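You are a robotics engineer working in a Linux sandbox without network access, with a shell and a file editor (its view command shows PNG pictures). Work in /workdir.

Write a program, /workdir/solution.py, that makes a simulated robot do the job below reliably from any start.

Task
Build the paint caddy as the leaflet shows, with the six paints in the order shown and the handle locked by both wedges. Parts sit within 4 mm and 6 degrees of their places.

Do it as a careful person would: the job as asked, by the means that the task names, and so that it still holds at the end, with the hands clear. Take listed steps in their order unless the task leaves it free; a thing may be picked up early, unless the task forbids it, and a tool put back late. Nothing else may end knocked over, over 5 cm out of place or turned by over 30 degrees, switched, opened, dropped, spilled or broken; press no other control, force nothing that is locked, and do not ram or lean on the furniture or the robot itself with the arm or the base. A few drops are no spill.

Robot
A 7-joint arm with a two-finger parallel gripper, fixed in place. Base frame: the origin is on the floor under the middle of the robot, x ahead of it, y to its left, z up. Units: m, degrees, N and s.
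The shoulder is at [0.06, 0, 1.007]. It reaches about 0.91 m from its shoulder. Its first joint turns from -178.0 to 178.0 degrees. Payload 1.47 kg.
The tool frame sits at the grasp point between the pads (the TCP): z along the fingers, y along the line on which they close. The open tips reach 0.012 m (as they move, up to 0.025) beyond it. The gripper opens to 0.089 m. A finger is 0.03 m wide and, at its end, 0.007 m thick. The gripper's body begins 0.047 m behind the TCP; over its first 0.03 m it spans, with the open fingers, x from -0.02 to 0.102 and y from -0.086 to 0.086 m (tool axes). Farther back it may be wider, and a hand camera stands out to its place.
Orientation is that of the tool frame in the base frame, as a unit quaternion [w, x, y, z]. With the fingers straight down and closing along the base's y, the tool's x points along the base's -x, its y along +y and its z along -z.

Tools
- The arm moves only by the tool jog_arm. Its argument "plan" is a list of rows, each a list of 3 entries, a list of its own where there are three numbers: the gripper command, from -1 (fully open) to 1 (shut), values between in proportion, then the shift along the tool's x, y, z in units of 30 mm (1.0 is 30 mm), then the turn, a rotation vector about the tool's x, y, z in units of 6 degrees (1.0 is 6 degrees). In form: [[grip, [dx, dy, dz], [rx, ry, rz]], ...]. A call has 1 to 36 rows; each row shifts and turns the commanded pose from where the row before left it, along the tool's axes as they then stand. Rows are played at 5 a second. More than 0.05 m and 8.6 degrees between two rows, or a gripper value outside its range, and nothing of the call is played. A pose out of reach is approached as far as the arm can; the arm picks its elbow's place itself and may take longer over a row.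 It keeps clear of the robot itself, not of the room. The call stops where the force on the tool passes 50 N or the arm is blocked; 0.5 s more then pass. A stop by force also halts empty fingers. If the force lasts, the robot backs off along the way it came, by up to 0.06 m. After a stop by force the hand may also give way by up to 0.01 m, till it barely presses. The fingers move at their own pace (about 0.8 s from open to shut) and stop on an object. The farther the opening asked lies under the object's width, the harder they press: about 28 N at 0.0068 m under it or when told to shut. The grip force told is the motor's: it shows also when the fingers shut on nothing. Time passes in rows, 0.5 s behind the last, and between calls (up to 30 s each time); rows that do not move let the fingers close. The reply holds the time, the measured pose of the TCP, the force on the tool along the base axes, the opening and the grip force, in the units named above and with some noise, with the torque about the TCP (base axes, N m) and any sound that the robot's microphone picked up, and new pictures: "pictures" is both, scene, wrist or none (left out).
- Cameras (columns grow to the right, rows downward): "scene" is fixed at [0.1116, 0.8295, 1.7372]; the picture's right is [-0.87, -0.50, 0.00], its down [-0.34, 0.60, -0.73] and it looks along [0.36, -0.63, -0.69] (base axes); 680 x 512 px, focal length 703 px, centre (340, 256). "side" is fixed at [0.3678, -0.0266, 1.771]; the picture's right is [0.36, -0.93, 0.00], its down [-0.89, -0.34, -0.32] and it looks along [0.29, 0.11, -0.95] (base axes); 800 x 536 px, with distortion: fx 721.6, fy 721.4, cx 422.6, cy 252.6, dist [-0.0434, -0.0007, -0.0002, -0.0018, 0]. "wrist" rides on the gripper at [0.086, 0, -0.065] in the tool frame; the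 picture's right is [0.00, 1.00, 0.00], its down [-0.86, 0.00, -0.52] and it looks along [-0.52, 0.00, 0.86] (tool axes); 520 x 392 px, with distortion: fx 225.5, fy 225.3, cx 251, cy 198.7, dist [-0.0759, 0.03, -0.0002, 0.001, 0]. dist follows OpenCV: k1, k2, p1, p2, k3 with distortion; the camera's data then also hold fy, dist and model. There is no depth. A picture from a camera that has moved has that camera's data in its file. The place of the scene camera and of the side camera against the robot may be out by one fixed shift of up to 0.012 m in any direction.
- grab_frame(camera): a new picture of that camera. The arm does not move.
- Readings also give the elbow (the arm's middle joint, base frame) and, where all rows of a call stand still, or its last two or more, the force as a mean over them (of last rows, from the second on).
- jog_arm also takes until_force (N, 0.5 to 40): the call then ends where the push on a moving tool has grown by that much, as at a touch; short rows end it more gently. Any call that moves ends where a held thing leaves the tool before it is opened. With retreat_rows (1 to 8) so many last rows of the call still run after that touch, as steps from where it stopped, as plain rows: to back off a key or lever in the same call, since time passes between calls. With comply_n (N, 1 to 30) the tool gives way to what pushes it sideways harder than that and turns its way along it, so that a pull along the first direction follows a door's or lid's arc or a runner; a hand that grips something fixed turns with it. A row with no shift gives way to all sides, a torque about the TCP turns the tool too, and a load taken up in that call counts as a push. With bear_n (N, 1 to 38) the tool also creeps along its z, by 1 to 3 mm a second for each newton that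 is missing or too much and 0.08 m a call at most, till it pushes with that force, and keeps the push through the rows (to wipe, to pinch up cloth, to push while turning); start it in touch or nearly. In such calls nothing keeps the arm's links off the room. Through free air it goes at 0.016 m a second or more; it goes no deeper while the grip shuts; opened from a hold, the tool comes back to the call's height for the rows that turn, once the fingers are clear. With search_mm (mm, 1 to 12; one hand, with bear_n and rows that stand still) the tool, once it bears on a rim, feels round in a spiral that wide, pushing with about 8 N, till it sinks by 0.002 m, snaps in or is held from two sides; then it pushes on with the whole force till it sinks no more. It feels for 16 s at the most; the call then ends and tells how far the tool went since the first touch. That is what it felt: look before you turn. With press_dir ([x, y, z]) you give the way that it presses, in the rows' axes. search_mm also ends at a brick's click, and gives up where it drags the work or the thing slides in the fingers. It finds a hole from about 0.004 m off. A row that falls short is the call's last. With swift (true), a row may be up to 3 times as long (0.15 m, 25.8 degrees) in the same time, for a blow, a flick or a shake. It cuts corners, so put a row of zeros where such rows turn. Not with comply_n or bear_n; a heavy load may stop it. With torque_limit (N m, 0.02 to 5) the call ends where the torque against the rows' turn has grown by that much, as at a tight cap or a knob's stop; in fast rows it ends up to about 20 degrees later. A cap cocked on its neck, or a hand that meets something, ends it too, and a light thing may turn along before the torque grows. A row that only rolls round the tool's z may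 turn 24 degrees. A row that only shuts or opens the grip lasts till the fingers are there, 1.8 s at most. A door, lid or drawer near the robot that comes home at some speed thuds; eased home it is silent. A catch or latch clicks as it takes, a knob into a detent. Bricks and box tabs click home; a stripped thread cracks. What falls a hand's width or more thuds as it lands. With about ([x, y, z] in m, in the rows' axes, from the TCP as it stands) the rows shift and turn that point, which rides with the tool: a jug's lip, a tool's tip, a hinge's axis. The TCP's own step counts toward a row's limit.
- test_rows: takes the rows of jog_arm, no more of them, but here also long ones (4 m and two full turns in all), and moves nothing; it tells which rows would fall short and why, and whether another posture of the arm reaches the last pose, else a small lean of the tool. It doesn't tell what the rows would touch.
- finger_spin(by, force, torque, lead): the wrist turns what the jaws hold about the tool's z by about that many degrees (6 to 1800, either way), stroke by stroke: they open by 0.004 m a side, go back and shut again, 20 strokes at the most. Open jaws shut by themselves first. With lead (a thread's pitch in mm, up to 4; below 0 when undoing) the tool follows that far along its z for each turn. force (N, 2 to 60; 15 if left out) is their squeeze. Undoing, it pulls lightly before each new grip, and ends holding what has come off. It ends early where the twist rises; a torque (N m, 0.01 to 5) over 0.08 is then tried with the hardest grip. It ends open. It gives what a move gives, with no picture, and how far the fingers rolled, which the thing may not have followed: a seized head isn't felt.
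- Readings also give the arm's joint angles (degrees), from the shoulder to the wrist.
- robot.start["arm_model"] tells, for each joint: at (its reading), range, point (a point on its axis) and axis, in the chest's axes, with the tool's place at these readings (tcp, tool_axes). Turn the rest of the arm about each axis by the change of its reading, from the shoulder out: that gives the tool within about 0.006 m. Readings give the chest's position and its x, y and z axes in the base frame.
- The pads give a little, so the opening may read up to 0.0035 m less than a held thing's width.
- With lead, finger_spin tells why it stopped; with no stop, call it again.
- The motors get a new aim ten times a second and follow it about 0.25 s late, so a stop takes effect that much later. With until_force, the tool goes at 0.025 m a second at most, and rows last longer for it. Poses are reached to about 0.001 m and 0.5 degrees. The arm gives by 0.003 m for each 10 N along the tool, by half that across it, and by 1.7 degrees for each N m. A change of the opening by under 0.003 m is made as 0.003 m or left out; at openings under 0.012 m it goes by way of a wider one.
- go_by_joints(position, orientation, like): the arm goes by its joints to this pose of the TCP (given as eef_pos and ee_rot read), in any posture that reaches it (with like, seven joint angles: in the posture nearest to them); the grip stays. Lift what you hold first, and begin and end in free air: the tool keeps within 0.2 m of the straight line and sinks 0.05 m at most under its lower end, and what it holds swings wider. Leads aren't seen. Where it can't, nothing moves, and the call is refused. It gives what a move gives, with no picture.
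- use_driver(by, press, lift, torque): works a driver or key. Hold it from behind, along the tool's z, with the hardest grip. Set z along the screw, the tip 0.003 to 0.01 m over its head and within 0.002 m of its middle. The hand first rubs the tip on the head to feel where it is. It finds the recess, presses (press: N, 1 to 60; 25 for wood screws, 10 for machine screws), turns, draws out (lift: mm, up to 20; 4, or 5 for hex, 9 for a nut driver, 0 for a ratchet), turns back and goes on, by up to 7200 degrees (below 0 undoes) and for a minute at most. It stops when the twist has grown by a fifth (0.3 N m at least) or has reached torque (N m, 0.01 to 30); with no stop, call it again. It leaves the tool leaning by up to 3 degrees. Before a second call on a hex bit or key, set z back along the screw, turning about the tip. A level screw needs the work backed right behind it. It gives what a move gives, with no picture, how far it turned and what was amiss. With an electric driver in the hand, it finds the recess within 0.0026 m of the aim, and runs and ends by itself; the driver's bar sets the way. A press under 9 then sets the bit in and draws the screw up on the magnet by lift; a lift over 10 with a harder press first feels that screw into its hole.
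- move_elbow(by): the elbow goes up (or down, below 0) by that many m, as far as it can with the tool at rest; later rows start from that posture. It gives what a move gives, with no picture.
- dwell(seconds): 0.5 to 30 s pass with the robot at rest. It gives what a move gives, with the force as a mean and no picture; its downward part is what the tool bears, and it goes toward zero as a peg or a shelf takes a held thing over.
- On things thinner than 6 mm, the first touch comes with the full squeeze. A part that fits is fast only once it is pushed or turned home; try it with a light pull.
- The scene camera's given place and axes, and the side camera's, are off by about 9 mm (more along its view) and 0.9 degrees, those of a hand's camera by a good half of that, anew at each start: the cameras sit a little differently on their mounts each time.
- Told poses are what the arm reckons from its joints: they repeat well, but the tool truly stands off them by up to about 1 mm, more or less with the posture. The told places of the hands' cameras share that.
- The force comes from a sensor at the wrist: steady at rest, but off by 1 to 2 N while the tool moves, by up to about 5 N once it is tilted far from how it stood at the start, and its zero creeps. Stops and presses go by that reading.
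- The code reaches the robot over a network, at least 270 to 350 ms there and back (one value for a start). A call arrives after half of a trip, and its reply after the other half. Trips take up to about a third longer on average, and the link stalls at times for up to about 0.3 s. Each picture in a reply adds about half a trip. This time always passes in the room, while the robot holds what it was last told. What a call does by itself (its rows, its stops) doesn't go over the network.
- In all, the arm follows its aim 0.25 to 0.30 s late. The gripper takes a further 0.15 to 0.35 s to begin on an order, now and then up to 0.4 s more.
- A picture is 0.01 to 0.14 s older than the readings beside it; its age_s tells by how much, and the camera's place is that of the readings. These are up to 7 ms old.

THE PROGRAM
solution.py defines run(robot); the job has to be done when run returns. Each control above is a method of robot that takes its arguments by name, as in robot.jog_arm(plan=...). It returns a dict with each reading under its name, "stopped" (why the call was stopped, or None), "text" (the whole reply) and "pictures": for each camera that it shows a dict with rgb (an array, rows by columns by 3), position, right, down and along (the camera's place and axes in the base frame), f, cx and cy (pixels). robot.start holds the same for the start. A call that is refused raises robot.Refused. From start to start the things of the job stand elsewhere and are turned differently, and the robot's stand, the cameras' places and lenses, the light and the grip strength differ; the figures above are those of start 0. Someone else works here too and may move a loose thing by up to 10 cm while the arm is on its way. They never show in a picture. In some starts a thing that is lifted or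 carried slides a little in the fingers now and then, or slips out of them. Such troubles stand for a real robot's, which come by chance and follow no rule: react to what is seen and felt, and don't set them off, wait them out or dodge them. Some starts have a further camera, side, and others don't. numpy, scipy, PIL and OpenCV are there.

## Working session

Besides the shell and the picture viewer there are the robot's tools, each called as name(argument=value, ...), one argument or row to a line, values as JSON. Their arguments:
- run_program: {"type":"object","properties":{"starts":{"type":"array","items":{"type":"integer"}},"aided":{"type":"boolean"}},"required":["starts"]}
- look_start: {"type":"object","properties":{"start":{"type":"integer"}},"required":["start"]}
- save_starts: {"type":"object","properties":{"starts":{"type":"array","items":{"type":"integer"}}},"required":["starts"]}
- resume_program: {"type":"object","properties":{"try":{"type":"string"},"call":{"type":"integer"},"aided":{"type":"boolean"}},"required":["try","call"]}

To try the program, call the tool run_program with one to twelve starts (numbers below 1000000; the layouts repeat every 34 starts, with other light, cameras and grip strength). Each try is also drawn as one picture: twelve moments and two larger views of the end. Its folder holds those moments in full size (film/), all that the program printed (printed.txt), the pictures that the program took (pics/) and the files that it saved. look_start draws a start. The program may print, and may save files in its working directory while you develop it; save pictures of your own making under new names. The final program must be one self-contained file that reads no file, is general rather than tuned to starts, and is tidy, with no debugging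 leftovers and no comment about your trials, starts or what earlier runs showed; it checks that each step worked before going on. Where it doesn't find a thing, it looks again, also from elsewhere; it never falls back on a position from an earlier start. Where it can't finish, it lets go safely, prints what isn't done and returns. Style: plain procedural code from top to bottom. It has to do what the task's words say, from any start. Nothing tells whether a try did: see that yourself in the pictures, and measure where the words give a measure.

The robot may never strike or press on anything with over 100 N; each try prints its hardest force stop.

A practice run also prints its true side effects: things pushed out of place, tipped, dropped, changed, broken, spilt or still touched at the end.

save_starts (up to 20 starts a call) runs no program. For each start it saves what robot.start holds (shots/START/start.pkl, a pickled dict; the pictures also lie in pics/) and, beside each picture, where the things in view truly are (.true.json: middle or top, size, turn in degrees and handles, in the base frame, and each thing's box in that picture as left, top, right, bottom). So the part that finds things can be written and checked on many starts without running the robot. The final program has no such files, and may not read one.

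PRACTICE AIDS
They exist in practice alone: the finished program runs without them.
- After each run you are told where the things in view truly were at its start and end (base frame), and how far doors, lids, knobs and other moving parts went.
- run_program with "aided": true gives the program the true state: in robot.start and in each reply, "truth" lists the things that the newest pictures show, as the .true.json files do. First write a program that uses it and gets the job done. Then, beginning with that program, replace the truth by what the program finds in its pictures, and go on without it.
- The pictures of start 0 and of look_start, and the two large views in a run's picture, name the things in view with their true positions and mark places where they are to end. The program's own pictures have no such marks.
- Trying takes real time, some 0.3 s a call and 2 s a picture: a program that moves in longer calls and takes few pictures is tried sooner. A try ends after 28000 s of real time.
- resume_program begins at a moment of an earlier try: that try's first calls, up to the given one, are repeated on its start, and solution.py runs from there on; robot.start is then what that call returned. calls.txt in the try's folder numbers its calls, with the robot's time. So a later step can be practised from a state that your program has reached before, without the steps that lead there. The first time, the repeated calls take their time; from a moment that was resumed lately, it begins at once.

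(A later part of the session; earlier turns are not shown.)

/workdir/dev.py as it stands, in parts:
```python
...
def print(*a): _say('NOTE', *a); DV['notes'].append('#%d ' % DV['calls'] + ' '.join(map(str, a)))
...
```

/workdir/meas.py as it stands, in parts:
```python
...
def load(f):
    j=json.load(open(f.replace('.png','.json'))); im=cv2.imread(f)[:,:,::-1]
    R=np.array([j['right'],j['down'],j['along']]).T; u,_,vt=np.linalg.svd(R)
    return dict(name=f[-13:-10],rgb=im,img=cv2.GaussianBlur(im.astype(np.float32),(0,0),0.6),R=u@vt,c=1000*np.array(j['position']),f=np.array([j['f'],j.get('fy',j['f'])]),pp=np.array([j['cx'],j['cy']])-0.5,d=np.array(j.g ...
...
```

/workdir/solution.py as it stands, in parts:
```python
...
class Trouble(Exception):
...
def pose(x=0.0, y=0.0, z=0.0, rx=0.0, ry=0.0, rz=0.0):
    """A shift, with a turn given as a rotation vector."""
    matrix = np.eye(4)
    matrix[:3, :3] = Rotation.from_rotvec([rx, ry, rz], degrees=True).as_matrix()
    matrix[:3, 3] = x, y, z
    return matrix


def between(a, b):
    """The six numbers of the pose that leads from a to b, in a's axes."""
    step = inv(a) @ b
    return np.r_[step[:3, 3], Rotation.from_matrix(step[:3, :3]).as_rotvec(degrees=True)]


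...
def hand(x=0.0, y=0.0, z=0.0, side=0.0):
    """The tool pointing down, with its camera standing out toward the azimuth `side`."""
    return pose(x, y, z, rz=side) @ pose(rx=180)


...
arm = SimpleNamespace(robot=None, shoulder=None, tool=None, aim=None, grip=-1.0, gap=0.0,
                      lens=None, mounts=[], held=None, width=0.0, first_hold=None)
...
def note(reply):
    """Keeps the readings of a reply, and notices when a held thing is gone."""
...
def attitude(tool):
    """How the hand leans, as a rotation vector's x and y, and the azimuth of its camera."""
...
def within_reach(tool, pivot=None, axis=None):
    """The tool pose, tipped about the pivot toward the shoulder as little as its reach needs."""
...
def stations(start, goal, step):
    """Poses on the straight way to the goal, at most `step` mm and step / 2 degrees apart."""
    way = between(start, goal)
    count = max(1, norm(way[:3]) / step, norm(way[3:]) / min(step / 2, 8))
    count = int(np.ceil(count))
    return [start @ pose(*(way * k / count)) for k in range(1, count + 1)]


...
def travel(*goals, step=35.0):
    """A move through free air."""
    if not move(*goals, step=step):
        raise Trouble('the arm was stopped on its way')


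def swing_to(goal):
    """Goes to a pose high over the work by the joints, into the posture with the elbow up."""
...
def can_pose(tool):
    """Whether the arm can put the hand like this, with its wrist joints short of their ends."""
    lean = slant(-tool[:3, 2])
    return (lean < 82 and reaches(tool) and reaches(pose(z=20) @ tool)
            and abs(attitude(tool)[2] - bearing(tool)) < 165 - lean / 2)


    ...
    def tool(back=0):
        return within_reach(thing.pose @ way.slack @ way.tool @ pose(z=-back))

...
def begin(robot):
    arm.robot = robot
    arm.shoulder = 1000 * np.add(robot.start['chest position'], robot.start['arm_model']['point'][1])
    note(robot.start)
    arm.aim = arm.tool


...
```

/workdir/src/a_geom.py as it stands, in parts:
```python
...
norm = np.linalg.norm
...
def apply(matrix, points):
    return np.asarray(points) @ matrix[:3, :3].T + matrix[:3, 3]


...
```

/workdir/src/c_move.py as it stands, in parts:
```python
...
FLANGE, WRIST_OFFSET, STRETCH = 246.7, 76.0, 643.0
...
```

```bash
cd /workdir && cat src/b_see.py && cat mk.py dev.py st.py lg.sh && ls runs | tail -30
```

```text
# ---------------------------------------------------------------- seeing

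PADS = pose(z=15)    # where the pads bear on a part, in the tool frame

# How far off the six numbers of a part's pose may be. For a held part they are in the tool's axes.
STANDING = (5, 5, 0.4, 1e-3, 1e-3, 3)
FALLEN = (5, 5, 5, 5, 5, 5)
HELD = (0.5, 0.5, 0.02, 0.2, 0.02, 0.3)
SLID = (0.3, 0.5, 2, 0.2, 0.02, 0.3)
TURNED = (0.3, 0.5, 2, 0.2, 2, 0.3)


def camera(view):
    return view.tool @ arm.lens


def pose_in(view, thing):
    """Where the thing is in this view; a held thing rides with the tool."""
    return thing.pose if thing.hold is None else view.tool @ thing.hold


def pivot_of(thing):
    """The frame, within the thing, in which the steps of a fit are taken."""
    return np.eye(4) if thing.hold is None else inv(thing.hold) @ PADS


def pixels(view, local):
    """Projects points that are given in the camera's frame."""
    depth = np.maximum(local[..., 2], 1.0)
    x, y = local[..., 0] / depth, local[..., 1] / depth
    r = np.minimum(x * x + y * y, 4.0)
    k1, k2, p1, p2, k3 = view.dist
    gain = 1 + r * (k1 + r * (k2 + r * k3))
    bent = np.stack([x * gain + 2 * p1 * x * y + p2 * (r + 2 * x * x),
                     y * gain + 2 * p2 * x * y + p1 * (r + 2 * y * y)], axis=-1)
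    return bent * view.focal + view.centre


def sample(view, places):
    """The colours at a two-dimensional array of pixel places."""
    return cv2.remap(view.image, places.astype(np.float32), None, cv2.INTER_LINEAR,
                     borderMode=cv2.BORDER_REPLICATE)


def fingertip(gap):
    """How far the finger tips reach beyond the TCP."""
    return np.interp(gap, [0, 30, 52, 66, 89], [25, 24.2, 22.2, 19.3, 12])


def hand_boxes(gap, rim=0.0):
    """Finger tips, pads, links and knuckles, then palm, wrist, side box, camera and its stalk."""
    tip, half = fingertip(gap), gap / 2
    steps = ((8, tip - 14, tip), (14, tip - 45, tip - 9), (18, -40, tip - 39), (27, -45, tip - 47),
             (39, -70, -30), (np.interp(gap, [25, 89], [53, 44]), -85, -35))
    boxes = [[(-15.5, half, back), (15.5, half + out, front)] for out, back, front in steps]
    boxes += [[(-30, 0, -150), (30, 50, -47)], [(-42, 0, -280), (42, 42, -150)],
              [(-58, 0, -116), (-30, 20, -79)], [(70, 0, -92), (103, 20, -61)],
              [(30, 0, -135), (90, 8, -85)]]
    boxes = np.array(boxes) + [[-rim], [rim]]
    return np.array([np.sort(box * [1, s, 1], axis=0) for box in boxes for s in (-1, 1)])


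def shaded(eye, points, frame, boxes):
    """Which points the boxes, given in that frame, hide from the eye."""
    points = apply(inv(frame), points)[:, None]
    rays = apply(inv(frame), eye) - points + 1e-9
    a, b = (boxes[:, 0] + 0.1 - points) / rays, (boxes[:, 1] - 0.1 - points) / rays
    enter, leave = np.minimum(a, b).max(axis=2), np.maximum(a, b).min(axis=2)
    return ((leave > np.maximum(enter, 0)) & (enter < 1)).any(axis=1)


def in_sight(view, points, skip=None, things=THINGS):
    """Which points lie in the picture, hidden neither by the hand nor by a known thing."""
    local = apply(inv(camera(view)), points)
    places = pixels(view, local)
    size = np.array(view.image.shape[1::-1])
    seen = (local[:, 2] > 20) & (places > 5).all(axis=1) & (places < size - 6).all(axis=1)
    eye = camera(view)[:3, 3]
    seen[seen] = ~shaded(eye, points[seen], view.tool, hand_boxes(view.gap, 1.2)[:14])
    for thing in things:
        if thing.pose is not None and not thing.lost and thing is not skip:
            seen[seen] = ~shaded(eye, points[seen], pose_in(view, thing), thing.shape.boxes)
    return seen


def edges_from(form, eye):
    """A shape's edges as seen from there. A bottle shows its flanks and the near side of its ends."""
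    if form is not PAINT:
        return form.edges
    azimuth, distance = np.arctan2(eye[1], eye[0]), np.hypot(eye[0], eye[1])
    lines = [form.edges] if eye[2] > 115 else []
    if distance < 45:
        return np.vstack(lines + [np.zeros((0, 6))])
    for end in [ring(0, 0, 1, 16.5, 32)] + ([] if lines else [ring(0, 0, 100, 12.75)]):
        lines.append(end[end[:, :2] @ eye[:2] > 6 * distance])
    for radius, low, high in ((17, 5, 64), (12.75, 82, 97)):
        for sign in (-1, 1):
            angle = azimuth + sign * np.arccos(radius / distance)
            lines.append(upright(radius * np.cos(angle), radius * np.sin(angle), low, high))
    return np.vstack(lines)


def is_long(thing):
    return thing.shape is PANEL or thing.shape is HANDLE


def visible_edges(view, thing):
    """The thing's edge points that this view should show, in the thing's frame."""
    frame = pose_in(view, thing)
    eye = apply(inv(frame), camera(view)[:3, 3])
    edges = edges_from(thing.shape, eye)
    if is_long(thing):    # an end that is seen from along the part misleads
        rays = edges[:, :3] - eye
        edges = edges[(np.abs(edges[:, 4]) > 0.5) | (np.abs(rays[:, 1]) < 0.8 * norm(rays, axis=1))]
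    skip = thing if thing.shape is PAINT else None
    return edges[in_sight(view, apply(frame, edges[:, :3]), skip)]


def hue_gap(hue, colour):
    return abs((hue - COLOURS[colour][0] + 180) % 360 - 180)


def tinted(image, colour, cast=0.0):
    """Which pixels have that colour, in a light that shifts its hue by `cast`."""
    hue, saturation, brightness = cv2.split(cv2.cvtColor(image / 255, cv2.COLOR_RGB2HSV))
    if colour == 'black':
        return brightness < 0.35
    _, spread, palest = COLOURS[colour]
    return (hue_gap(hue - cast, colour) < spread) & (saturation > palest) & (brightness > 0.12)


def match_edges(view, thing, radius):
    """Looks across each edge of the thing for the picture's edge, within so many pixels.

    Gives the misses in pixels, their slopes against a step of the thing and against a step of
    the camera, and the number of points that were tried."""
    edges = visible_edges(view, thing)
    frame = inv(camera(view)) @ pose_in(view, thing)
    local = apply(frame, edges[:, :3])
    place = pixels(view, local)
    along = pixels(view, local + edges[:, 3:] @ frame[:3, :3].T) - place
    keep = norm(along, axis=1) > 0.15
    if not keep.any():
        return np.zeros(0), np.zeros((0, 6)), np.zeros((0, 6)), 0
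    edges, local, place, along = edges[keep], local[keep], place[keep], along[keep]
    along /= norm(along, axis=1)[:, None]
    across = along[:, ::-1] * [-1, 1]
    steps = np.arange(-radius - 1, radius + 1.01, 0.5)
    line = place[:, None] + steps[:, None] * across[:, None]
    profile = sum(sample(view, line + shift * along[:, None]) for shift in (-1, 0, 1)) / 3
    rise = norm(profile[:, 2:] - profile[:, :-2], axis=2)
    left, middle, right = rise[:, :-2], rise[:, 1:-1], rise[:, 2:]
    peaks = ((middle >= left) & (middle > right) & (middle > 7)) * np.sqrt(middle)
    peaks *= np.exp(-(steps[2:-2] / radius) ** 2)
    if thing.colour in ('pink', 'black'):
        peaks *= maximum_filter1d(tinted(profile, thing.colour), 9)[:, 2:-2]
    best = np.arange(len(edges)), peaks.argmax(axis=1)
    bend = np.minimum(left[best] - 2 * middle[best] + right[best], -1e-6)
    miss = steps[2:-2][best[1]] + 0.25 * (left[best] - right[best]) / bend
    slope = np.stack([((pixels(view, local + 0.01 * axis) - place) * across).sum(axis=1) / 0.01
                      for axis in np.eye(3)], axis=1)
    pivot = frame @ pivot_of(thing)
    own = slope @ pivot[:3, :3]
    by_thing = np.c_[own, np.radians(np.cross(apply(inv(pivot), local), own))]
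    by_camera = -np.c_[slope, np.radians(np.cross(local, slope))]
    found = peaks[best] > 0
    return miss[found], by_thing[found], by_camera[found], len(edges)


def fit(things, views, spread=STANDING, radii=(3, 2, 1.5, 1.5), lens_spread=(1e-6,) * 6):
    """Moves the things, and the camera if asked, until their edges lie on those in the views.

    spread: how far each of the six numbers of a pose is expected to be off."""
    stiffness = np.r_[np.tile(spread, len(things)), lens_spread] ** -2.0
    drift = np.zeros(len(stiffness))
    for radius in radii:
        misses, slopes = [], []
        for index, thing in enumerate(things):
            for view in views:
                miss, by_thing, by_camera, _ = match_edges(view, thing, radius)
                slope = np.zeros((len(miss), len(stiffness)))
                slope[:, 6 * index:6 * index + 6], slope[:, -6:] = by_thing, by_camera
                misses.append(miss)
                slopes.append(slope)
        miss, slope = np.concatenate(misses), np.vstack(slopes)
        step = np.zeros(len(stiffness))
        for _ in range(6):
            weight = 1.5 / (1 + ((miss - slope @ step) / (radius / 4)) ** 2)
            step = np.linalg.solve(slope.T @ (weight[:, None] * slope) + np.diag(stiffness),
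                                   slope.T @ (weight * miss) - stiffness * drift)
        drift += step
        for thing, change in zip(things, step.reshape(-1, 6)):
            if thing.hold is None:
                thing.pose = thing.pose @ pose(*change)
            else:
                thing.hold = PADS @ pose(*change) @ inv(PADS) @ thing.hold
        arm.lens = arm.lens @ pose(*step[-6:])


def shift(thing, step):
    """Moves the thing's pose, or its hold, by a step in its own frame."""
    if thing.hold is None:
        thing.pose = thing.pose @ step
    else:
        thing.hold = thing.hold @ step


def find_ends(thing, views):
    """Shifts a long part along itself if its ends show clearly better there."""
    along, scores = inv(pivot_of(thing))[:3, 1], {}
    for step in np.arange(-12, 12.1, 0.5):
        shift(thing, pose(y=step))
        scores[step] = -0.1 * abs(step) - (7 if step else 0)
        for view in views:
            miss, by_thing, _, tried = match_edges(view, thing, 2)
            worth = 0.5 + np.abs(by_thing[:, :3] @ along).clip(0, 1.6)
            scores[step] += np.exp(-miss ** 2) @ worth - tried / 2
        shift(thing, pose(y=-step))
    shift(thing, pose(y=max(scores, key=scores.get)))


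def measure(thing, views, spread=STANDING):
    """Fits a thing that stands level at its known height over the board."""
    thing.pose = standing(thing.pose, thing.height)
    if is_long(thing):
        fit([thing], views, (spread[0], 1e-3, *spread[2:]))
        find_ends(thing, views)
        spread = (spread[0], 0.5, *spread[2:])
    fit([thing], views, spread)


def standing(place, height):
    """The pose, set level at a height over the board."""
    x, y, _, _, _, turn = between(board.pose, place)
    return board.pose @ pose(x, y, height, rz=turn)


def support(thing, views):
    """The share of the thing's visible edge points that the views show."""
    matches = [match_edges(view, thing, 1.5) for view in views]
    hits = sum((np.abs(match[0]) < 0.9).sum() for match in matches)
    return hits / max(sum(match[3] for match in matches), 12)


def colour_of(thing, views):
    """Hue, saturation and brightness of the thing's faces, or None if none is in sight."""
    colours = []
    for view in views:
        points = apply(pose_in(view, thing), thing.shape.face)
        points = points[in_sight(view, points, thing)]
        if len(points):
            colours.extend(sample(view, pixels(view, apply(inv(camera(view)), points))[None])[0])
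    if not colours:
        return None
    hsv = cv2.cvtColor(np.array([colours], np.float32) / 255, cv2.COLOR_RGB2HSV)[0]
    weight = hsv[:, 1] ** 3 * np.where(hsv[:, 2] > 0.97, 0.2, 1.0)
    hue = np.degrees(np.angle(weight @ np.exp(1j * np.radians(hsv[:, 0]))))
    return hue % 360, np.percentile(hsv[:, 1], 70), np.median(hsv[:, 2])


def has_its_colour(thing, views):
    colour = colour_of(thing, views)
    if colour is None:
        return False
    hue, saturation, brightness = colour
    if thing.colour == 'black':
        return brightness < 0.45
    if thing.colour == 'white':
        return saturation < 0.3 and brightness > 0.5
    if thing.shape is PAINT:
        nearest = min(paints, key=lambda paint: hue_gap(hue, paint.colour))
        return saturation > 0.3 and nearest is thing
    return brightness > 0.3 and hue_gap(hue, thing.colour) < 38


def edge_field(view, xs, ys, z):
    """The picture's edges laid on the plane at height z, as twice their angle on the unit circle."""
    grid = np.stack(np.broadcast_arrays(xs[None, :], ys[:, None], z), axis=-1)
    flat = sample(view, pixels(view, apply(inv(camera(view)), grid)))
    seen = in_sight(view, grid[::3, ::3].reshape(-1, 3), things=())
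    seen = seen.reshape(grid[::3, ::3].shape[:2]).repeat(3, 0).repeat(3, 1)[:len(ys), :len(xs)]
    rise = (cv2.Sobel(flat, -1, 1, 0) + 1j * cv2.Sobel(flat, -1, 0, 1)) / 8
    return seen * (rise ** 2).sum(axis=2) / ((np.abs(rise) ** 2).sum(axis=2) + 60)


def candidates(form, views, guess, reach, turns=(0,), cell=1.0, count=1, lowest=0):
    """The poses, shifted from the guess by up to `reach` and turned about the upright, at which
    the shape's level edges fit the views best. Gives pairs of score and pose."""
    edges = np.c_[form.edges[:, :3] @ guess[:3, :3].T, form.edges[:, 3:] @ guess[:3, :3].T]
    edges = edges[(np.abs(edges[:, 5]) < 0.3) & (edges[:, 2] >= lowest)]
    heights = np.round(edges[:, 2])
    margin = int(norm(edges[:, :2], axis=1).max() / cell) + 2
    nx, ny = (np.broadcast_to(reach, 2) / cell).astype(int)
    xs = guess[0, 3] + cell * np.arange(-nx - margin, nx + margin + 1)
    ys = guess[1, 3] + cell * np.arange(-ny - margin, ny + margin + 1)
    fields = {z: sum(edge_field(view, xs, ys, guess[2, 3] + z) for view in views)
              for z in set(heights)}
    scores = np.zeros((len(turns), 2 * ny + 1, 2 * nx + 1))
    for score, turn in zip(scores, turns):
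        spin = np.exp(1j * np.radians(turn))
        for (x, y, _, dx, dy, _), z in zip(edges, heights):
            place = (x + 1j * y) * spin / cell
            i, j = margin + round(place.imag), margin + round(place.real)
            facing = -np.conj((dx + 1j * dy) * spin) ** 2
            score += (fields[z][i:i + 2 * ny + 1, j:j + 2 * nx + 1] * facing).real
    found = []
    for _ in range(count):
        k, i, j = np.unravel_index(scores.argmax(), scores.shape)
        new = pose(rz=turns[k]) @ guess
        new[:3, 3] = guess[:3, 3] + [(j - nx) * cell, (i - ny) * cell, 0]
        found.append((scores[k, i, j] / len(edges) / len(views), new))
        near = int(12 / cell)
        scores[:, max(i - near, 0):i + near + 1, max(j - near, 0):j + near + 1] = -np.inf
    return found


import sys,glob,os
src=''.join(open(f).read() for f in sorted(glob.glob('src/*.py')))
if len(sys.argv)>1 and sys.argv[1]=='final': open('solution.py','w').write(src); sys.exit()
res='None'
if len(sys.argv)>2: res=repr((int(sys.argv[2]),open(f'runs/{sys.argv[1]}/state_{sys.argv[2]}.pkl','rb').read(),int(sys.argv[3]) if len(sys.argv)>3 else 99))
open('solution.py','w').write(src+open('dev.py').read()+'RESUME='+res+'\nINJECT='+os.environ.get('INJ','{}')+'\nMAXN='+os.environ.get('MAXN','6')+'\nROUTES='+os.environ.get('ROUTES','0')+'\n')

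# ======== development wrapper
import pickle, time, traceback, sys
np.set_printoptions(precision=2, suppress=True, linewidth=200)
LOG = []; DV = dict(calls=0, last=None, truth={}, t=0, notes=[], quiet=0); OUT = open('log.txt', 'w')
def _rel(T):
    o = base.pose if base.pose is not None else np.eye(4)
    return between(o, T)
_print = print
def _say(*a): _print('#%d t%.0f' % (DV['calls'], DV['t']), *a, file=OUT, flush=True)
def print(*a): _say('NOTE', *a); DV['notes'].append('#%d ' % DV['calls'] + ' '.join(map(str, a)))
class Spy:
    def __init__(s, r): s.r = r; s.start = r.start; s.Refused = r.Refused
    def __getattr__(s, n):
        f = getattr(s.r, n)
        def g(**k):
            DV['calls'] += 1
            try: r = f(**k)
            except s.Refused as e: DV['calls'] -= 0; _say('  REFUSED', n, str(e)[:200]); raise
            DV['last'] = r; DV['t'] = r.get('time', DV['t'])
            if 'thud' in r['text']: _say('  SOUND thud')
            if r.get('stopped') and 'as was asked' not in r['stopped']: _say('  STOPPED', r['stopped'], r['joint angles'])
            return r
        return g
def _mid(t): return apply(held_at(t), t.shape.middle)
def _snap():
    return dict(arm={k: v for k, v in vars(arm).items() if k not in ('robot', 'held')}, held=arm.held and arm.held.name,
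                things={t.name: {k: v for k, v in vars(t).items() if k not in ('shape', 'views')} for t in THINGS})
_look, _move, _fit, _inspect, _set_gap, _run, _check_hold, _spot, _settle, _next, _take, _put_at, _carry_low = look, move, fit, inspect, set_gap, run, check_hold, spot, settle, next_step, take, put_at, carry_low
def look():
    v = _look(); v.call = DV['calls']
    truth = DV['last'].get('truth', [])
    LOG.append(dict(call=v.call, tool=v.tool, gap=v.gap, dist=v.dist, focal=v.focal, centre=v.centre, before=pickle.dumps(_snap()), truth=truth))
    if len(LOG) > 1: LOG[-2].setdefault('after', LOG[-1]['before'])
    held = arm.held
    for t in truth:
        c = 1000 * np.array(t['centre']); old = DV['truth'].setdefault(t['name'], [])
        new = not any(norm(c - o) < 2.5 and abs(t['tilt'] - k) < 2 for o, k in old)
        if held and norm(c - _mid(held)) < 25 and held.name.split()[-1] in t['name']:
            _say('   HELD truth-est', v.tool[:3, :3].T @ (c - _mid(held)), 'yaw', t['yaw'], 'tilt', t['tilt'], 'est', _rel(held_at(held))[3:])
        elif new and len(LOG) > 10 and base.pose is not None: _say('   truth', t['name'], apply(inv(base.pose), c), t['yaw'], t['tilt'])
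        if new: old.append((c, t['tilt']))
    return v
def move(*g, **k):
    if LOG: LOG[-1].setdefault('after', pickle.dumps(_snap()))
    ok = _move(*g, **k); r = DV['last']
    if 'until_force' in k or not ok:
        _say('  move', 'ok  ' if ok else 'STOP', _rel(held_at(arm.held) if arm.held else arm.tool @ pose(rx=180)), 'err', between(arm.aim, arm.tool), 'F', r['ft_force'], r['wrist_torque'])
    return ok
def fit(things, views, *a, **k):
    old = [(t.pose, t.hold) for t in things]
    _fit(things, views, *a, **k)
    if not DV['quiet'] and len(things) == 1 and base.pose is not None:
        for t, (p, h) in zip(things, old):
            _say('  fit', t.name, between(p, t.pose), 'sup %.2f' % support(t, views), _rel(t.pose) if t is not base else 'board %.2f' % support(board, views))
def check_hold(t, v):
    h = t.hold; DV['quiet'] += 1
    try: r = _check_hold(t, v)
    finally: DV['quiet'] -= 1
    _say('  hold', between(PADS, t.hold @ inv(h) @ PADS), 'sup %.2f' % support(t, [v]), 'slid %.1f turned %.1f' % r, 'SLID' if r[0] > 3 or r[1] > 2.5 else ''); return r
def spot(t, views, x, y, least):
    DV['quiet'] += 1; t0 = time.time()
    pickle.dump(dict(name=t.name, calls=[v.call for v in views], x=x, y=y, snap=pickle.dumps(_snap())), open('spot_%d.pkl' % DV['calls'], 'wb'))
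    try: r = _spot(t, views, x, y, least)
    finally: DV['quiet'] -= 1
    _say('  SPOT', t.name, r, '%.0fs' % (time.time() - t0), 'sup %.2f' % support(t, views) if r else ''); return r
def settle(t):
    _settle(t); _say('  SETTLED mid', apply(inv(base.pose) @ t.pose, t.shape.middle), 'rot', _rel(t.pose)[3:], 'slant %.0f' % slant(t.pose[:3, 2]), 'height', t.height)
def take(t, w):
    _say('  TAKE', t.name, 'tool', between(np.eye(4), w.tool), 'w', w.width, w.opening, 'slack', between(np.eye(4), w.slack)[4].round(), 'att', attitude(t.pose @ w.slack @ w.tool)); _take(t, w)
def put_at(t, p):
    _say('  PUT', t.name, _rel(p), 'att', attitude(p @ inv(t.hold))); _put_at(t, p)
def carry_low(t, goal):
    todo = INJECT.get(t.name) or INJECT.get(t.name.split()[-1]); DV.setdefault('n', {}); n = DV['n'][t.name] = DV['n'].get(t.name, 0) + 1
    t0 = time.time(); places = low_way(t, goal, 26 if t.shape is PAINT else 19) if todo or ROUTES else None
    if places: _say('  ROUTE %.0fs' % (time.time() - t0), len(places), ' '.join(str(_rel(p)[[0, 1, 2, 5]].round().astype(int)) for p in places[::max(1, len(places) // 8)] + places[-1:]))
    if todo and n == 1 and RND.random() < todo[0]:
        k = int(RND.uniform(*todo[1:3]) * (len(places) - 3)) + 1
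        carry(t, *places[:k]); held, arm.held = arm.held, None; arm.grip = 1 - (arm.width + 5) / 44.4
        kick = pose(0, 0, todo[3] * RND.random(), *RND.normal(size=3) * todo[4]) if len(todo) > 3 else pose()
        if len(todo) > 3: arm.grip = 1.0; carry(t, pose(z=kick[2, 3]) @ places[k]); carry(t, pose(z=kick[2, 3]) @ places[k] @ about(t.shape.middle, *between(pose(), kick)[3:])); arm.grip = 1 - (arm.width + 12) / 44.4; places[k:] = [held_at(t)] * 3
        _say('  INJECT', _rel(held_at(t))); carry(t, *places[k:k + 3]); t.lost = True; leave(t); raise Trouble('injected drop')
    _carry_low(t, goal)
_slide, _second = slide_handle, enter_second_window
def _window(key, lo, hi):
    if key not in DV and RND.random() < INJECT.get(key, 0):
        DV[key] = 1; d = RND.uniform(lo, hi); carry(handle, in_window(d), step=2, force=3); arm.held = None; set_gap(arm.width + 6)
        _say('  INJECT', key, d); handle.lost = True; leave(handle); raise Trouble('injected drop')
    DV[key] = 1
def slide_handle(*p): _window('window1', -112, -25); _slide(*p)
def enter_second_window(): _window('window2', 10, 55); return _second()
def set_gap(g):
    _set_gap(g)
    if g == 0: _say('  shut', round(arm.gap, 1), DV['last']['grip_force'], DV['last']['ft_force'])
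def next_step(t):
    if DV.get('cur') is not t: _say('=====', t.name); DV['cur'] = t; DV['parts'] = DV.get('parts', 0) + 1
    if RESUME and DV['parts'] > RESUME[2] or len(DV['notes']) > MAXN: raise KeyboardInterrupt
    pickle.dump(_snap(), open('state_%d.pkl' % DV['calls'], 'wb')); _say('--- step'); _next(t)
def inspect():
    _say('===== inspect'); _inspect()
def run(robot):
    global RND
    RND = np.random.default_rng(int(np.asarray(robot.start['pictures']['wrist']['rgb']).sum()) if 'wrist' in robot.start.get('pictures', {}) else 0)
    robot = Spy(robot)
    try:
        if RESUME is None: _run(robot)
        else:
            begin(robot); DV['calls'] = RESUME[0]; s = pickle.loads(RESUME[1]); vars(arm).update(s['arm'])
            for t in THINGS:
                vars(t).update({k: v for k, v in s['things'][t.name].items() if k not in ('seat', 'rack')})
                if t.name == s['held']: arm.held = t
                elif t.height is None and not t.done: t.lost = True
            LOG.extend([{}] * 10)
            build(); withdraw()
    except KeyboardInterrupt: pass
    except Exception: traceback.print_exc(file=OUT); _print(traceback.format_exc()[-700:])
    _say('end', [t.name for t in STEPS if not t.done]); _print('; '.join(DV['notes'])[-500:]); _print('left:', [t.name for t in STEPS if not t.done]); pickle.dump([l for l in LOG if 'call' in l], open('log.pkl', 'wb'))
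import sys,re,glob
for r in sorted(glob.glob('runs/'+sys.argv[1]+'*')):
    print('==',r); cur='';prev=0;stops=0;out=[]
    for l in open(r+'/log.txt'):
        l=re.sub(r' +',' ',l.strip())
        if '=====' in l:
            if stops>2: out.append(f'{cur} stops {stops}')
            cur=l.split('===== ')[1];prev=0;stops=0
        elif 'HELD truth' in l:
            d=[float(x) for x in l[l.index('[')+1:l.index(']')].split()]
            if max(map(abs,d))>2.4: out.append(f'{cur} {l[:70]}')
        elif 'move STOP' in l: stops+=1
        elif any(k in l for k in('SLID','FAILED','SOUND','STOPPED','Stopped','Error','left:','NOTE')): out.append(cur+': '+l[:200])
    print('\n'.join('   '+o for o in out))
#!/bin/bash
# lg.sh run from to [filter]
awk -v a=$2 -v b=$3 '{n=substr($1,2)+0; if(n>=a && n<=b) print}' runs/$1/log.txt | sed -E 's/ +/ /g; s/\[ /[/g; s/ \]/]/g' | grep -v "${4:-zzzz}" | cut -c1-175
022_start24
022_start31
022_start7
022_start9
023_start13
023_start16
023_start19
023_start25
023_start27
023_start28
023_start29
023_start3
023_start30
023_start31
023_start32
023_start33
024_start25
025_start1
025_start10
025_start12
025_start13
025_start16
025_start19
025_start21
025_start25
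025_start28
025_start33
025_start5
025_start8
026_start25
```

```bash
cd /workdir && for s in 16 25; do echo == $s; grep -n "NOTE\|STOPPED\|REFUSED" runs/025_start$s/log.txt | cut -c1-330 | head -20; done; ls runs/025_start16 | head -30; cat runs/026_start25/printed.txt | head -30
```

```text
== 16
26:#32 t89 NOTE front side: injected drop
51:#58 t156 NOTE front side: it has moved in the fingers
112:#102 t260 NOTE back side: injected drop
152:#200 t531 NOTE back side: it is not where it was
154:#202 t535   STOPPED stopped in row 4: the arm was blocked (arm near the robot's body); the commanded pose is now the measured one [-112.2, -20.5, 127.1, 167.7, 10.8, -68.2, 107.0]
156:#202 t535 NOTE back side: the arm was stopped on its way
158:#204 t538   STOPPED stopped in row 1: the arm was blocked (arm near the robot's body); the commanded pose is now the measured one [-120.8, -8.9, 140.9, 173.5, 18.6, -70.2, 95.8]
160:#204 t538 NOTE back side: the arm was stopped on its way
162:#205 t541   STOPPED stopped in row 5: the arm was blocked (arm near the robot's body); the commanded pose is now the measured one [-142.1, -1.5, 166.5, 177.9, 24.4, -70.9, 90.1]
164:#205 t541 NOTE back side: the arm was stopped on its way
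185:#225 t564 NOTE back side: the arm was stopped on its way
187:#227 t568 NOTE back side: a place is out of reach
189:#227 t568 NOTE back side: a place is out of reach
190:#227 t568 NOTE Stopped: a place is out of reach
191:#227 t568 NOTE Not done: back side, divider, deck, green paint, blue paint, purple paint, red paint, orange paint, yellow paint, handle, left wedge, right wedge
== 25
26:#32 t84 NOTE front side: injected drop
69:#127 t382   STOPPED stopped in row 2: the arm was blocked (forearm on something outside); the commanded pose is now the measured one [12.9, 55.3, -4.2, 70.8, 50.5, 170.2, 131.5]
84:#127 t382 NOTE front side: the arm was stopped on its way
87:#128 t385   STOPPED stopped in row 1: the arm was blocked (forearm on something outside); the commanded pose is now the measured one [-1.8, 54.5, 17.2, 72.9, 49.7, 161.2, 146.6]
89:#128 t385 NOTE front side: the arm was stopped on its way
92:#129 t388   STOPPED stopped in row 3: the arm was blocked (forearm on something outside); the commanded pose is now the measured one [-15.4, 59.7, 38.7, 73.1, 46.1, 152.4, 160.6]
94:#129 t388 NOTE front side: the arm was stopped on its way
97:#130 t392   STOPPED stopped in row 4: the arm was blocked (forearm on something outside); the commanded pose is now the measured one [-18.1, 63.4, 44.9, 69.3, 45.0, 150.6, 166.2]
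99:#130 t392 NOTE front side: the arm was stopped on its way
102:#131 t396   STOPPED stopped in row 5: the arm was blocked (forearm on something outside); the commanded pose is now the measured one [-15.0, 67.6, 44.7, 58.5, 47.8, 153.3, 171.3]
104:#131 t396 NOTE front side: the arm was stopped on its way
107:#144 t412   STOPPED stopped in row 1: the arm was blocked (hand on something outside); the commanded pose is now the measured one [-25.6, 60.2, 40.6, 119.1, 13.6, 113.2, 127.8]
120:#144 t412 NOTE front side: the arm was stopped on its way
123:#145 t415   STOPPED stopped in row 3: the arm was blocked (hand on something outside); the commanded pose is now the measured one [-25.2, 60.4, 40.5, 118.4, 13.6, 113.8, 127.8]
125:#145 t415 NOTE front side: the arm was stopped on its way
126:#146 t417   STOPPED stopped in row 3: the arm was blocked (hand on something outside); the commanded pose is now the measured one [-25.0, 60.6, 40.5, 117.8, 13.5, 114.3, 127.8]
128:#146 t417 NOTE Stopped: the arm was stopped on its way
129:#146 t417 NOTE Not done: front side, back side, divider, deck, green paint, blue paint, purple paint, red paint, orange paint, yellow paint, handle, left wedge, right wedge
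calls.txt
film
film.png
log.pkl
log.txt
pics
printed.txt
solution.py
spot_117.pkl
spot_129.pkl
spot_141.pkl
spot_153.pkl
spot_165.pkl
spot_195.pkl
spot_47.pkl
state_102.pkl
state_165.pkl
state_180.pkl
state_195.pkl
state_200.pkl
state_202.pkl
state_204.pkl
state_205.pkl
state_21.pkl
state_225.pkl
state_227.pkl
state_32.pkl
state_47.pkl
state_58.pkl
state_62.pkl
Traceback (most recent call last):
  File "solution.py", line 644, in swing_to
    reply = note(arm.robot.go_by_joints(position=(goal[:3, 3] / 1000).tolist(),
                 ~~~~~~~~~~~~~~~~~~~~~~^^^^^^^^^^^^^^^^^^^^^^^^^^^^^^^^^^^^^^^^
Refused: it found no way there; nothing moved

During handling of the above exception, another exception occurred:

Traceback (most recent call last):
  File "solution.py", line 1678, in run
    swing_to(hand(700, 0, 1100))
    ~~~~~~~~^^^^^^^^^^^^^^^^^^^^
  File "solution.py", line 648, in swing_to
    travel(goal)
    ~~~~~~^^^^^^
  File "solution.py", line 636, in travel
    raise Trouble('the arm was stopped on its way')
```

```bash
cd /workdir && cat t13.py; cat t10.py; cat dv2.py
```

```text
from dv import *
s=pickle.load(open('shots/0/start.pkl','rb'));m=s['arm_model']
print({k:(v if k not in('point','axis','at','range') else '') for k,v in m.items()})
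P=1000*(np.array(m['point'])+s['chest position']);A=np.array(m['axis']);q0=np.array(m['at']);rg=np.array(m['range'])
T0=np.eye(4);T0[:3,3]=1000*(np.array(m['tcp'])+s['chest position']);T0[:3,:3]=np.array(m['tool_axes']).T
def fk(q):
    T=np.eye(4)
    for p,a,d in zip(P,A,q-q0): T=T@about(p,*(a/norm(a)*d))
    return T@T0
arm.shoulder=np.array([60,0,1007.])
from scipy.optimize import least_squares
def ik(T,like):
    r=least_squares(lambda q:np.r_[between(fk(q),T)*[1,1,1,3,3,3],0.02*(q-like)],np.clip(like,rg[:,0]+1,rg[:,1]-1),bounds=(rg[:,0],rg[:,1]));return r.x,norm(r.fun[:6])
if __name__=='__main__':
  for six in ([499.1,160.8,1033.1,-91.9,92.44,-51.24],[534.,160.8,1011.3,-91.84,92.45,-51.37],[549.73,160.58,920.17,-87.64,88.29,-55.2]):
    T=pose(*six);az=bearing(T);print(ik(T,np.array([az,10,0,100,0,75,az+90])), attitude(T))
  T=pose(560,160,830,ry=-69)@hand(side=-90);print(attitude(T),ik(T,np.array([az,10,0,100,0,75,az+90])))
from dv import *
import sys
# t10 run call name : plan the stand-up from a saved state
restore(open(f'runs/{sys.argv[1]}/state_{sys.argv[2]}.pkl','rb').read())
t=[t for t in THINGS if t.name.startswith(sys.argv[3])][0]
class Done(Exception): pass
def take(thing,w): print('TAKE',between(np.eye(4),w.tool),w.width,w.opening,attitude(thing.pose@w.slack@w.tool))
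def move(*a,**k): pass
def put_at(t,p): print('PUT',between(base.pose,p))
t0=time.time()
exec(open('src/e_take.py').read()[open('src/e_take.py').read().index('def stand_up'):])
stand_up(t); print(time.time()-t0)
import sys
from dv import *
s=float(sys.argv[1]); ims=[]
for a in sys.argv[3:]:
    r,c=a.split(':'); R=Run(r); c=min(R.calls,key=lambda k:abs(k-int(c.rstrip('n'))))
    ims.append(draw(R.view(c),things=[] if a.endswith('n') else None,s=s))
tile(ims,int(sys.argv[2]))
```

```bash
cd /workdir && python mk.py final && cat >> solution.py <<'EOF'

def run(robot):
    np.set_printoptions(precision=1, suppress=True, linewidth=200)
    begin(robot)
    travel(within_reach(pose(z=200 + arm.shoulder[2] - arm.aim[2, 3]) @ arm.aim))
    swing_to(hand(540, 0, 1100))
    def go(d, n):
        v = (arm.tool[:3, :3].T @ np.array(d, float) / 30).tolist()
        plan = [[-1, v, [0, 0, 0]]] * n
        t = robot.test_rows(plan=plan); print('TEST', {k: v for k, v in t.items() if k != 'text'}, t['text'][:500])
        r = note(robot.jog_arm(plan=plan)); print(arm.tool[:3, 3], attitude(arm.tool), r['stopped'], r['text'][:600])
    go((30, 0, 0), 8)
    go((-30, 0, 0), 2)
    go((-30, 0, 0), 4)
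EOF
```

```text
(no output)
```

run_program(
  starts=[25],
  aided=true,
)

```text
start 25: the program ran to its end; ended at 13 s after 8 calls; force stops 0; side effects: none; picture: runs/027_start25/film.png
truly, at the start (base frame, m): caddy side middle [0.597, 0.415, 0.774], turned -90.0 degrees; caddy side middle [0.652, 0.415, 0.774], turned -90.0 degrees; caddy divider middle [0.707, 0.415, 0.774], turned -90.0 degrees; bottle deck middle [0.675, -0.095, 0.762], turned -90.0 degrees; sealed red paint middle [0.562, -0.165, 0.799], turned -82.0 degrees; sealed orange paint middle [0.492, -0.025, 0.799], turned -104.0 degrees; sealed yellow paint middle [0.562, -0.095, 0.799], turned -70.0 degrees; sealed green paint middle [0.492, -0.165, 0.799], turned -95.0 degrees; sealed blue paint middle [0.562, -0.025, 0.799], turned -78.0 degrees; sealed purple paint middle [0.492, -0.095, 0.799], turned -108.0 degrees; caddy handle middle [0.502, 0.16, 0.765], turned -90.0 degrees; handle wedge middle [0.507, 0.375, 0.778], turned -90.0 degrees; handle wedge middle [0.507, 0.45, 0.778], turned -90.0 degrees
truly, at the end (base frame, m): caddy side middle [0.597, 0.415, 0.774], turned -90.0 degrees; caddy side middle [0.652, 0.415, 0.774], turned -90.0 degrees; caddy divider middle [0.707, 0.415, 0.774], turned -90.0 degrees; bottle deck middle [0.675, -0.095, 0.762], turned -90.0 degrees; sealed red paint middle [0.562, -0.165, 0.799], turned -82.0 degrees; sealed orange paint middle [0.492, -0.025, 0.799], turned -104.0 degrees; sealed yellow paint middle [0.562, -0.095, 0.799], turned -70.0 degrees; sealed green paint middle [0.492, -0.165, 0.799], turned -95.0 degrees; sealed blue paint middle [0.562, -0.025, 0.799], turned -78.0 degrees; sealed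 purple paint middle [0.492, -0.095, 0.799], turned -108.0 degrees; caddy handle middle [0.502, 0.16, 0.765], turned -90.0 degrees; handle wedge middle [0.507, 0.375, 0.778], turned -90.0 degrees; handle wedge middle [0.507, 0.45, 0.778], turned -90.0 degrees; caddy base middle [0.642, 0.16, 0.836], turned -90.0 degrees; paint caddy work board middle [0.597, 0.16, 0.757], turned -90.0 degrees
e': [0.171, 0.006, 0.051], 'yaw': -90.0, 'tilt': 0, 'foot_top_z': [0.749, 0.8]}, {'name': 'caddy divider', 'centre': [0.707, 0.415, 0.774], 'size': [0.171, 0.006, 0.051], 'yaw': -90.0, 'tilt': 0, 'foot_top_z': [0.749, 0.8]}, {'name': 'bottle deck', 'centre': [0.675, -0.095, 0.762], 'size': [0.19, 0.11, 0.006], 'yaw': -90.0, 'tilt': 0, 'foot_top_z': [0.759, 0.765]}, {'name': 'sealed red paint', 'centre': [0.562, -0.165, 0.799], 'size': [0.034, 0.034, 0.1], 'yaw': -82.0, 'tilt': 0, 'foot_top_z': [0.749, 0.848]}, {'name': 'sealed orange paint', 'centre': [0.492, -0.025, 0.799], 'size': [0.034, 0.034, 0.1], 'yaw': -104.0, 'tilt': 0, 'foot_top_z': [0.749, 0.848]}, {'name': 'sealed yellow paint', 'centre': [0.562, -0.095, 0.799], 'size': [0.034, 0.034, 0.1], 'yaw': -70.0, 'tilt': 0, 'foot_top_z': [0.749, 0.848]}, {'name': 'sealed green paint', 'centre': [0.492, -0.165, 0.799], 'size': [0.034, 0.034, 0.1], 'yaw': -95.0, 'tilt': 0, 'foot_top_z': [0.749, 0.848]}, {'name': 'sealed blue paint', 'centre': [0.562, -0.025, 0.799], 'size': [0.034, 0.034, 0.1], 'yaw': -78.0, 'tilt': 0, 'foot_top_z': [0.749, 0.848]}, {'name': 'sealed purple paint', 'centre': [0.492, -0.095, 0.799], 'size': [0.034, 0.034, 0.1], 'yaw': -108.0, 'tilt': 0, 'foot_top_z': [0.749, 0.848]}, {'name': 'caddy handle', 'centre': [0.502, 0.16, 0.765], 'size': [0.228, 0.018, 0.012], 'yaw': -90.0, 'tilt': 0, 'foot_top_z': [0.759,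 0.771]}, {'name': 'handle wedge', 'centre': [0.507, 0.375, 0.778], 'size': [0.006, 0.022, 0.054], 'yaw': -90.0, 'tilt': 0, 'foot_top_z': [0.751, 0.805]}, {'name': 'handle wedge', 'centre': [0.507, 0.45, 0.778], 'size': [0.006, 0.022, 0.054], 'yaw': -90.0, 'tilt': 0, 'foot_top_z': [0.751, 0.805]}, {'name': 'caddy base', 'centre': [0.642, 0.16, 0.836], 'size': [0.19, 0.11, 0.174], 'yaw': -90.0, 'tilt': 0, 'foot_top_z': [0.749, 0.923]}, {'name': 'paint caddy work board', 'centre': [0.597, 0.16, 0.757], 'size': [0.76, 0.3, 0.035], 'yaw': -90.0, 'tilt': 0, 'foot_top_z': [0.74, 0.775]}], 'pictures': {}} every row is in reach
[ 510.     1.5 1099.3] [ 0.  -0.1  0. ] None time: 12.8
eef_pos: [0.51, 0.0015, 1.0993]
ee_rot: [0.0, 1.0, 0.0, 0.001]
ft_force: [0.2, -0.4, -0.4]
wrist_torque: [0.07, 0.04, 0.0]
finger_gap: 0.0888
grip_force: 0.1
joint angles: [3.4, -5.4, -3.0, 101.3, -0.3, 84.0, 0.4]
elbow: [0.085, -0.001, 1.304]
joints allow a turn about the tool's z of: [170.0, -170.0]
chest position: [0.0001, 0.0, 1.0073]
chest axes: [[1.0, 0.0, -0.0001], [0.0, 1.0, 0.0], [0.0001, 0.0, 1.0]]
```

```bash
cd /workdir && sed -E "s/'truth': \[.*\], 'pictures'/TRUTH/" runs/027_start25/printed.txt | grep -v "^ee_rot\|^ft_\|^wrist_t\|^finger\|^grip\|^chest\|^elbow" | cut -c1-700
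```

```text
TEST {'stopped': None, 'would fall short': 'row 6, 7, 8 (row 6: the arm is stretched; short by 0.031 m and 0.0 degrees; no clear posture reaches the last pose from here; it does with the tool turned by [0.0, -30.0, 0.0] degrees about the base axes)', TRUTH: {}} would fall short: row 6, 7, 8 (row 6: the arm is stretched; short by 0.031 m and 0.0 degrees; no clear posture reaches the last pose from here; it does with the tool turned by [0.0, -30.0, 0.0] degrees about the base axes)
[ 689.5    0.4 1099. ] [ 0.2 -0.2  0.1] None time: 8.1
eef_pos: [0.6895, 0.0004, 1.099]
joint angles: [2.0, 45.6, -6.9, 28.1, 5.3, 106.3, -1.4]
out of reach, approached as far as the arm can: row 6 (row 6: the arm is stretched; short by 0.031 m and 0.0 degrees)
joints allow a turn about the tool's z of: [180.0, -180.0]
TEST {'stopped': None, 'every row is in reach': '', TRUTH: {}} every row is in reach
[ 628.9    1.  1099.7] [ 0.2 -0.3  0.1] None time: 10.7
eef_pos: [0.6289, 0.001, 1.0997]
joint angles: [2.5, 20.2, -3.4, 69.0, 1.4, 90.6, -0.7]
joints allow a turn about the tool's z of: [180.0, -180.0]
TEST {'stopped': None, 'every row is in reach': '', TRUTH: {}} every row is in reach
[ 510.     1.5 1099.3] [ 0.  -0.1  0. ] None time: 12.8
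eef_pos: [0.51, 0.0015, 1.0993]
joint angles: [3.4, -5.4, -3.0, 101.3, -0.3, 84.0, 0.4]
joints allow a turn about the tool's z of: [170.0, -170.0]
```

```bash
cd /workdir && python mk.py final && cat >> solution.py <<'EOF'

def run(robot):
    import pickle
    np.set_printoptions(precision=1, suppress=True, linewidth=200)
    begin(robot)
    travel(within_reach(pose(z=200 + arm.shoulder[2] - arm.aim[2, 3]) @ arm.aim))
    out = []
    rnd = np.random.default_rng(0)
    for y, side in product((-250, -40, 160, 400), (-130, -90, 0, 90, 130)):
        try: swing_to(within_reach(hand(520, y, 1010, side)))
        except Trouble: continue
        for k in range(60):
            lean = rnd.uniform(35, 82); az = rnd.uniform(-180, 180) if k % 2 else rnd.uniform(60, 120) + 180
            goal = pose(rnd.uniform(400, 680), y + rnd.uniform(-60, 60), rnd.uniform(760, 1000), lean * np.cos(np.radians(az)), lean * np.sin(np.radians(az))) @ hand(side=side)
            if not can_pose(goal): continue
            path = [arm.aim] + stations(arm.aim, goal, 35)
            rows = [between(a, b) for a, b in zip(path, path[1:])]
            plan = [[-1, (row[:3] / 30).tolist(), (row[3:] / 6).tolist()] for row in rows]
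            t = robot.test_rows(plan=plan)
            out.append((arm.aim, goal, len(rows), t.get('would fall short')))
    pickle.dump(out, open('map.pkl', 'wb'))
    print(len(out), sum(o[3] is not None for o in out))
EOF
```

```text
(no output)
```

run_program(
  starts=[25],
)

```text
start 25: the program ran to its end; ended at 390 s after 866 calls; force stops 0; side effects: none; picture: runs/028_start25/film.png
truly, at the start (base frame, m): caddy side middle [0.597, 0.415, 0.774], turned -90.0 degrees; caddy side middle [0.652, 0.415, 0.774], turned -90.0 degrees; caddy divider middle [0.707, 0.415, 0.774], turned -90.0 degrees; bottle deck middle [0.675, -0.095, 0.762], turned -90.0 degrees; sealed red paint middle [0.562, -0.165, 0.799], turned -82.0 degrees; sealed orange paint middle [0.492, -0.025, 0.799], turned -104.0 degrees; sealed yellow paint middle [0.562, -0.095, 0.799], turned -70.0 degrees; sealed green paint middle [0.492, -0.165, 0.799], turned -95.0 degrees; sealed blue paint middle [0.562, -0.025, 0.799], turned -78.0 degrees; sealed purple paint middle [0.492, -0.095, 0.799], turned -108.0 degrees; caddy handle middle [0.502, 0.16, 0.765], turned -90.0 degrees; handle wedge middle [0.507, 0.375, 0.778], turned -90.0 degrees; handle wedge middle [0.507, 0.45, 0.778], turned -90.0 degrees
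truly, at the end (base frame, m): caddy side middle [0.597, 0.415, 0.774], turned -90.0 degrees; caddy side middle [0.652, 0.415, 0.774], turned -90.0 degrees; caddy divider middle [0.707, 0.415, 0.774], turned -90.0 degrees; bottle deck middle [0.675, -0.095, 0.762], turned -90.0 degrees; sealed red paint middle [0.562, -0.165, 0.799], turned -82.0 degrees; sealed orange paint middle [0.492, -0.025, 0.799], turned -104.0 degrees; sealed yellow paint middle [0.562, -0.095, 0.799], turned -70.0 degrees; sealed green paint middle [0.492, -0.165, 0.799], turned -95.0 degrees; sealed blue paint middle [0.562, -0.025, 0.799], turned -78.0 degrees; sealed purple paint middle [0.492, -0.095, 0.799], turned -108.0 degrees; caddy handle middle [0.502, 0.16, 0.765], turned -90.0 degrees; handle wedge middle [0.507, 0.375, 0.778], turned -90.0 degrees; handle wedge middle [0.507, 0.45, 0.778], turned -90.0 degrees; caddy base middle [0.642, 0.16, 0.836], turned -90.0 degrees; paint caddy work board middle [0.597, 0.16, 0.757], turned -90.0 degrees
845 11
```

```bash
cd /workdir && cat > t20.py <<'EOF'
from t13 import *
out=pickle.load(open('runs/028_start25/map.pkl','rb'))
def wd(tool):
    back = arm.shoulder - apply(tool, [0, 0, -FLANGE]); axial = back @ tool[:3, 2]
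    return np.hypot(axial, norm(back - axial * tool[:3, 2]) - WRIST_OFFSET)
print(rg)
for a,g,n,t in out:
    if t: print(g[:3,3].round(),attitude(g).round(),'wd %.0f'%wd(g),apply(g,[0,0,-FLANGE]).round(),n,t[:200])
w=sorted((wd(g),t is None) for a,g,n,t in out); print([(round(x),ok) for x,ok in w[:70]])
EOF
python t20.py
```

```text
{'at': '', 'range': '', 'point': '', 'axis': '', 'slides': [False, False, False, False, False, False, False], 'tcp': [0.3912, -0.0035, 0.0622], 'tool_axes': [[-1.0, 0.0007, 0.0006], [0.0007, 1.0, -0.0008], [-0.0006, -0.0008, -1.0]]}
[[-175.  175.]
 [-116.  118.]
 [-175.  175.]
 [  -3.  181.]
 [-175.  175.]
 [ -95.  178.]
 [-175.  175.]]
[460.  10. 788.] [ -25.  -59. -130.] wd 200 [254.  96. 894.] 9 row 9 (row 9: the arm would meet the robot's body; short by 0.024 m and 7.0 degrees; another posture of the arm reaches the last pose)
[431. -50. 855.] [  -6.  -78. -130.] wd 150 [190. -30. 903.] 10 row 10 (row 10: joint 6 at its end (1 is at the shoulder); short by 0.018 m and 8.0 degrees; another posture of the arm reaches the last pose)
[450.  14. 810.] [-32. -66. -90.] wd 190 [237. 117. 880.] 10 row 10 (row 10: joint 5, 7 at its end (1 is at the shoulder); short by 0.011 m and 4.0 degrees; another posture of the arm reaches the last pose)
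[429. 140. 764.] [ 21. -62. -90.] wd 213 [215.  69. 866.] 9 row 9 (row 9: joint 6 at its end (1 is at the shoulder); short by 0.007 m and 2.0 degrees; another posture of the arm reaches the last pose)
[546. 151. 982.] [-18. -61. -90.] wd 289 [ 333.  214. 1089.] 9 row 9 (row 9: the arm would meet the robot's body; short by 0.003 m and 4.0 degrees; another posture of the arm reaches the last pose)
[470. 193. 953.] [ -3. -82. -90.] wd 207 [226. 201. 989.] 11 row 8, 9, 10, 11 (row 8: the arm would meet the robot's body; short by 0.007 m and 7.0 degrees; another posture of the arm reaches the last pose)
[495. 203. 937.] [-30. -65. -90.] wd 299 [ 282.  300. 1015.] 9 row 8, 9 (row 8: the arm would meet the robot's body; short by 0.007 m and 5.0 degrees; another posture of the arm reaches the last pose)
[489. 137. 845.] [-49. -52. -90.] wd 326 [319. 297. 926.] 9 row 9 (row 9: the arm would meet the robot's body; short by 0.007 m and 3.0 degrees; another posture of the arm reaches the last pose)
[414. 150. 824.] [-30. -76. -90.] wd 235 [187. 240. 859.] 11 row 7, 8, 9, 10, 11 (row 7: the arm would meet the robot's body; short by 0.008 m and 3.0 degrees; another posture of the arm reaches the last pose)
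[486. 366. 901.] [  3. -54. -90.] wd 356 [ 287.  355. 1047.] 7 row 7 (row 7: the arm would meet the robot's body; short by 0.009 m and 4.0 degrees; another posture of the arm reaches the last pose)
[513. 349. 941.] [-10. -65. -90.] wd 377 [ 291.  382. 1043.] 9 row 9 (row 9: the arm would meet the robot's body; short by 0.01 m and 7.0 degrees; another posture of the arm reaches the last pose)
[(98, True), (110, True), (112, True), (121, True), (126, True), (128, True), (134, True), (134, True), (135, True), (138, True), (138, True), (138, True), (140, True), (142, True), (143, True), (143, True), (145, True), (147, True), (147, True), (150, False), (152, True), (152, True), (154, True), (155, True), (157, True), (158, True), (158, True), (162, True), (163, True), (163, True), (163, True), (164, True), (164, True), (165, True), (165, True), (166, True), (166, True), (169, True), (169, True), (169, True), (169, True), (169, True), (172, True), (173, True), (173, True), (174, True), (175, True), (175, True), (176, True), (178, True), (178, True), (178, True), (179, True), (179, True), (180, True), (183, True), (183, True), (183, True), (184, True), (184, True), (185, True), (186, True), (186, True), (188, True), (189, True), (190, True), (190, True), (190, False), (190, True), (192, True)]
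```

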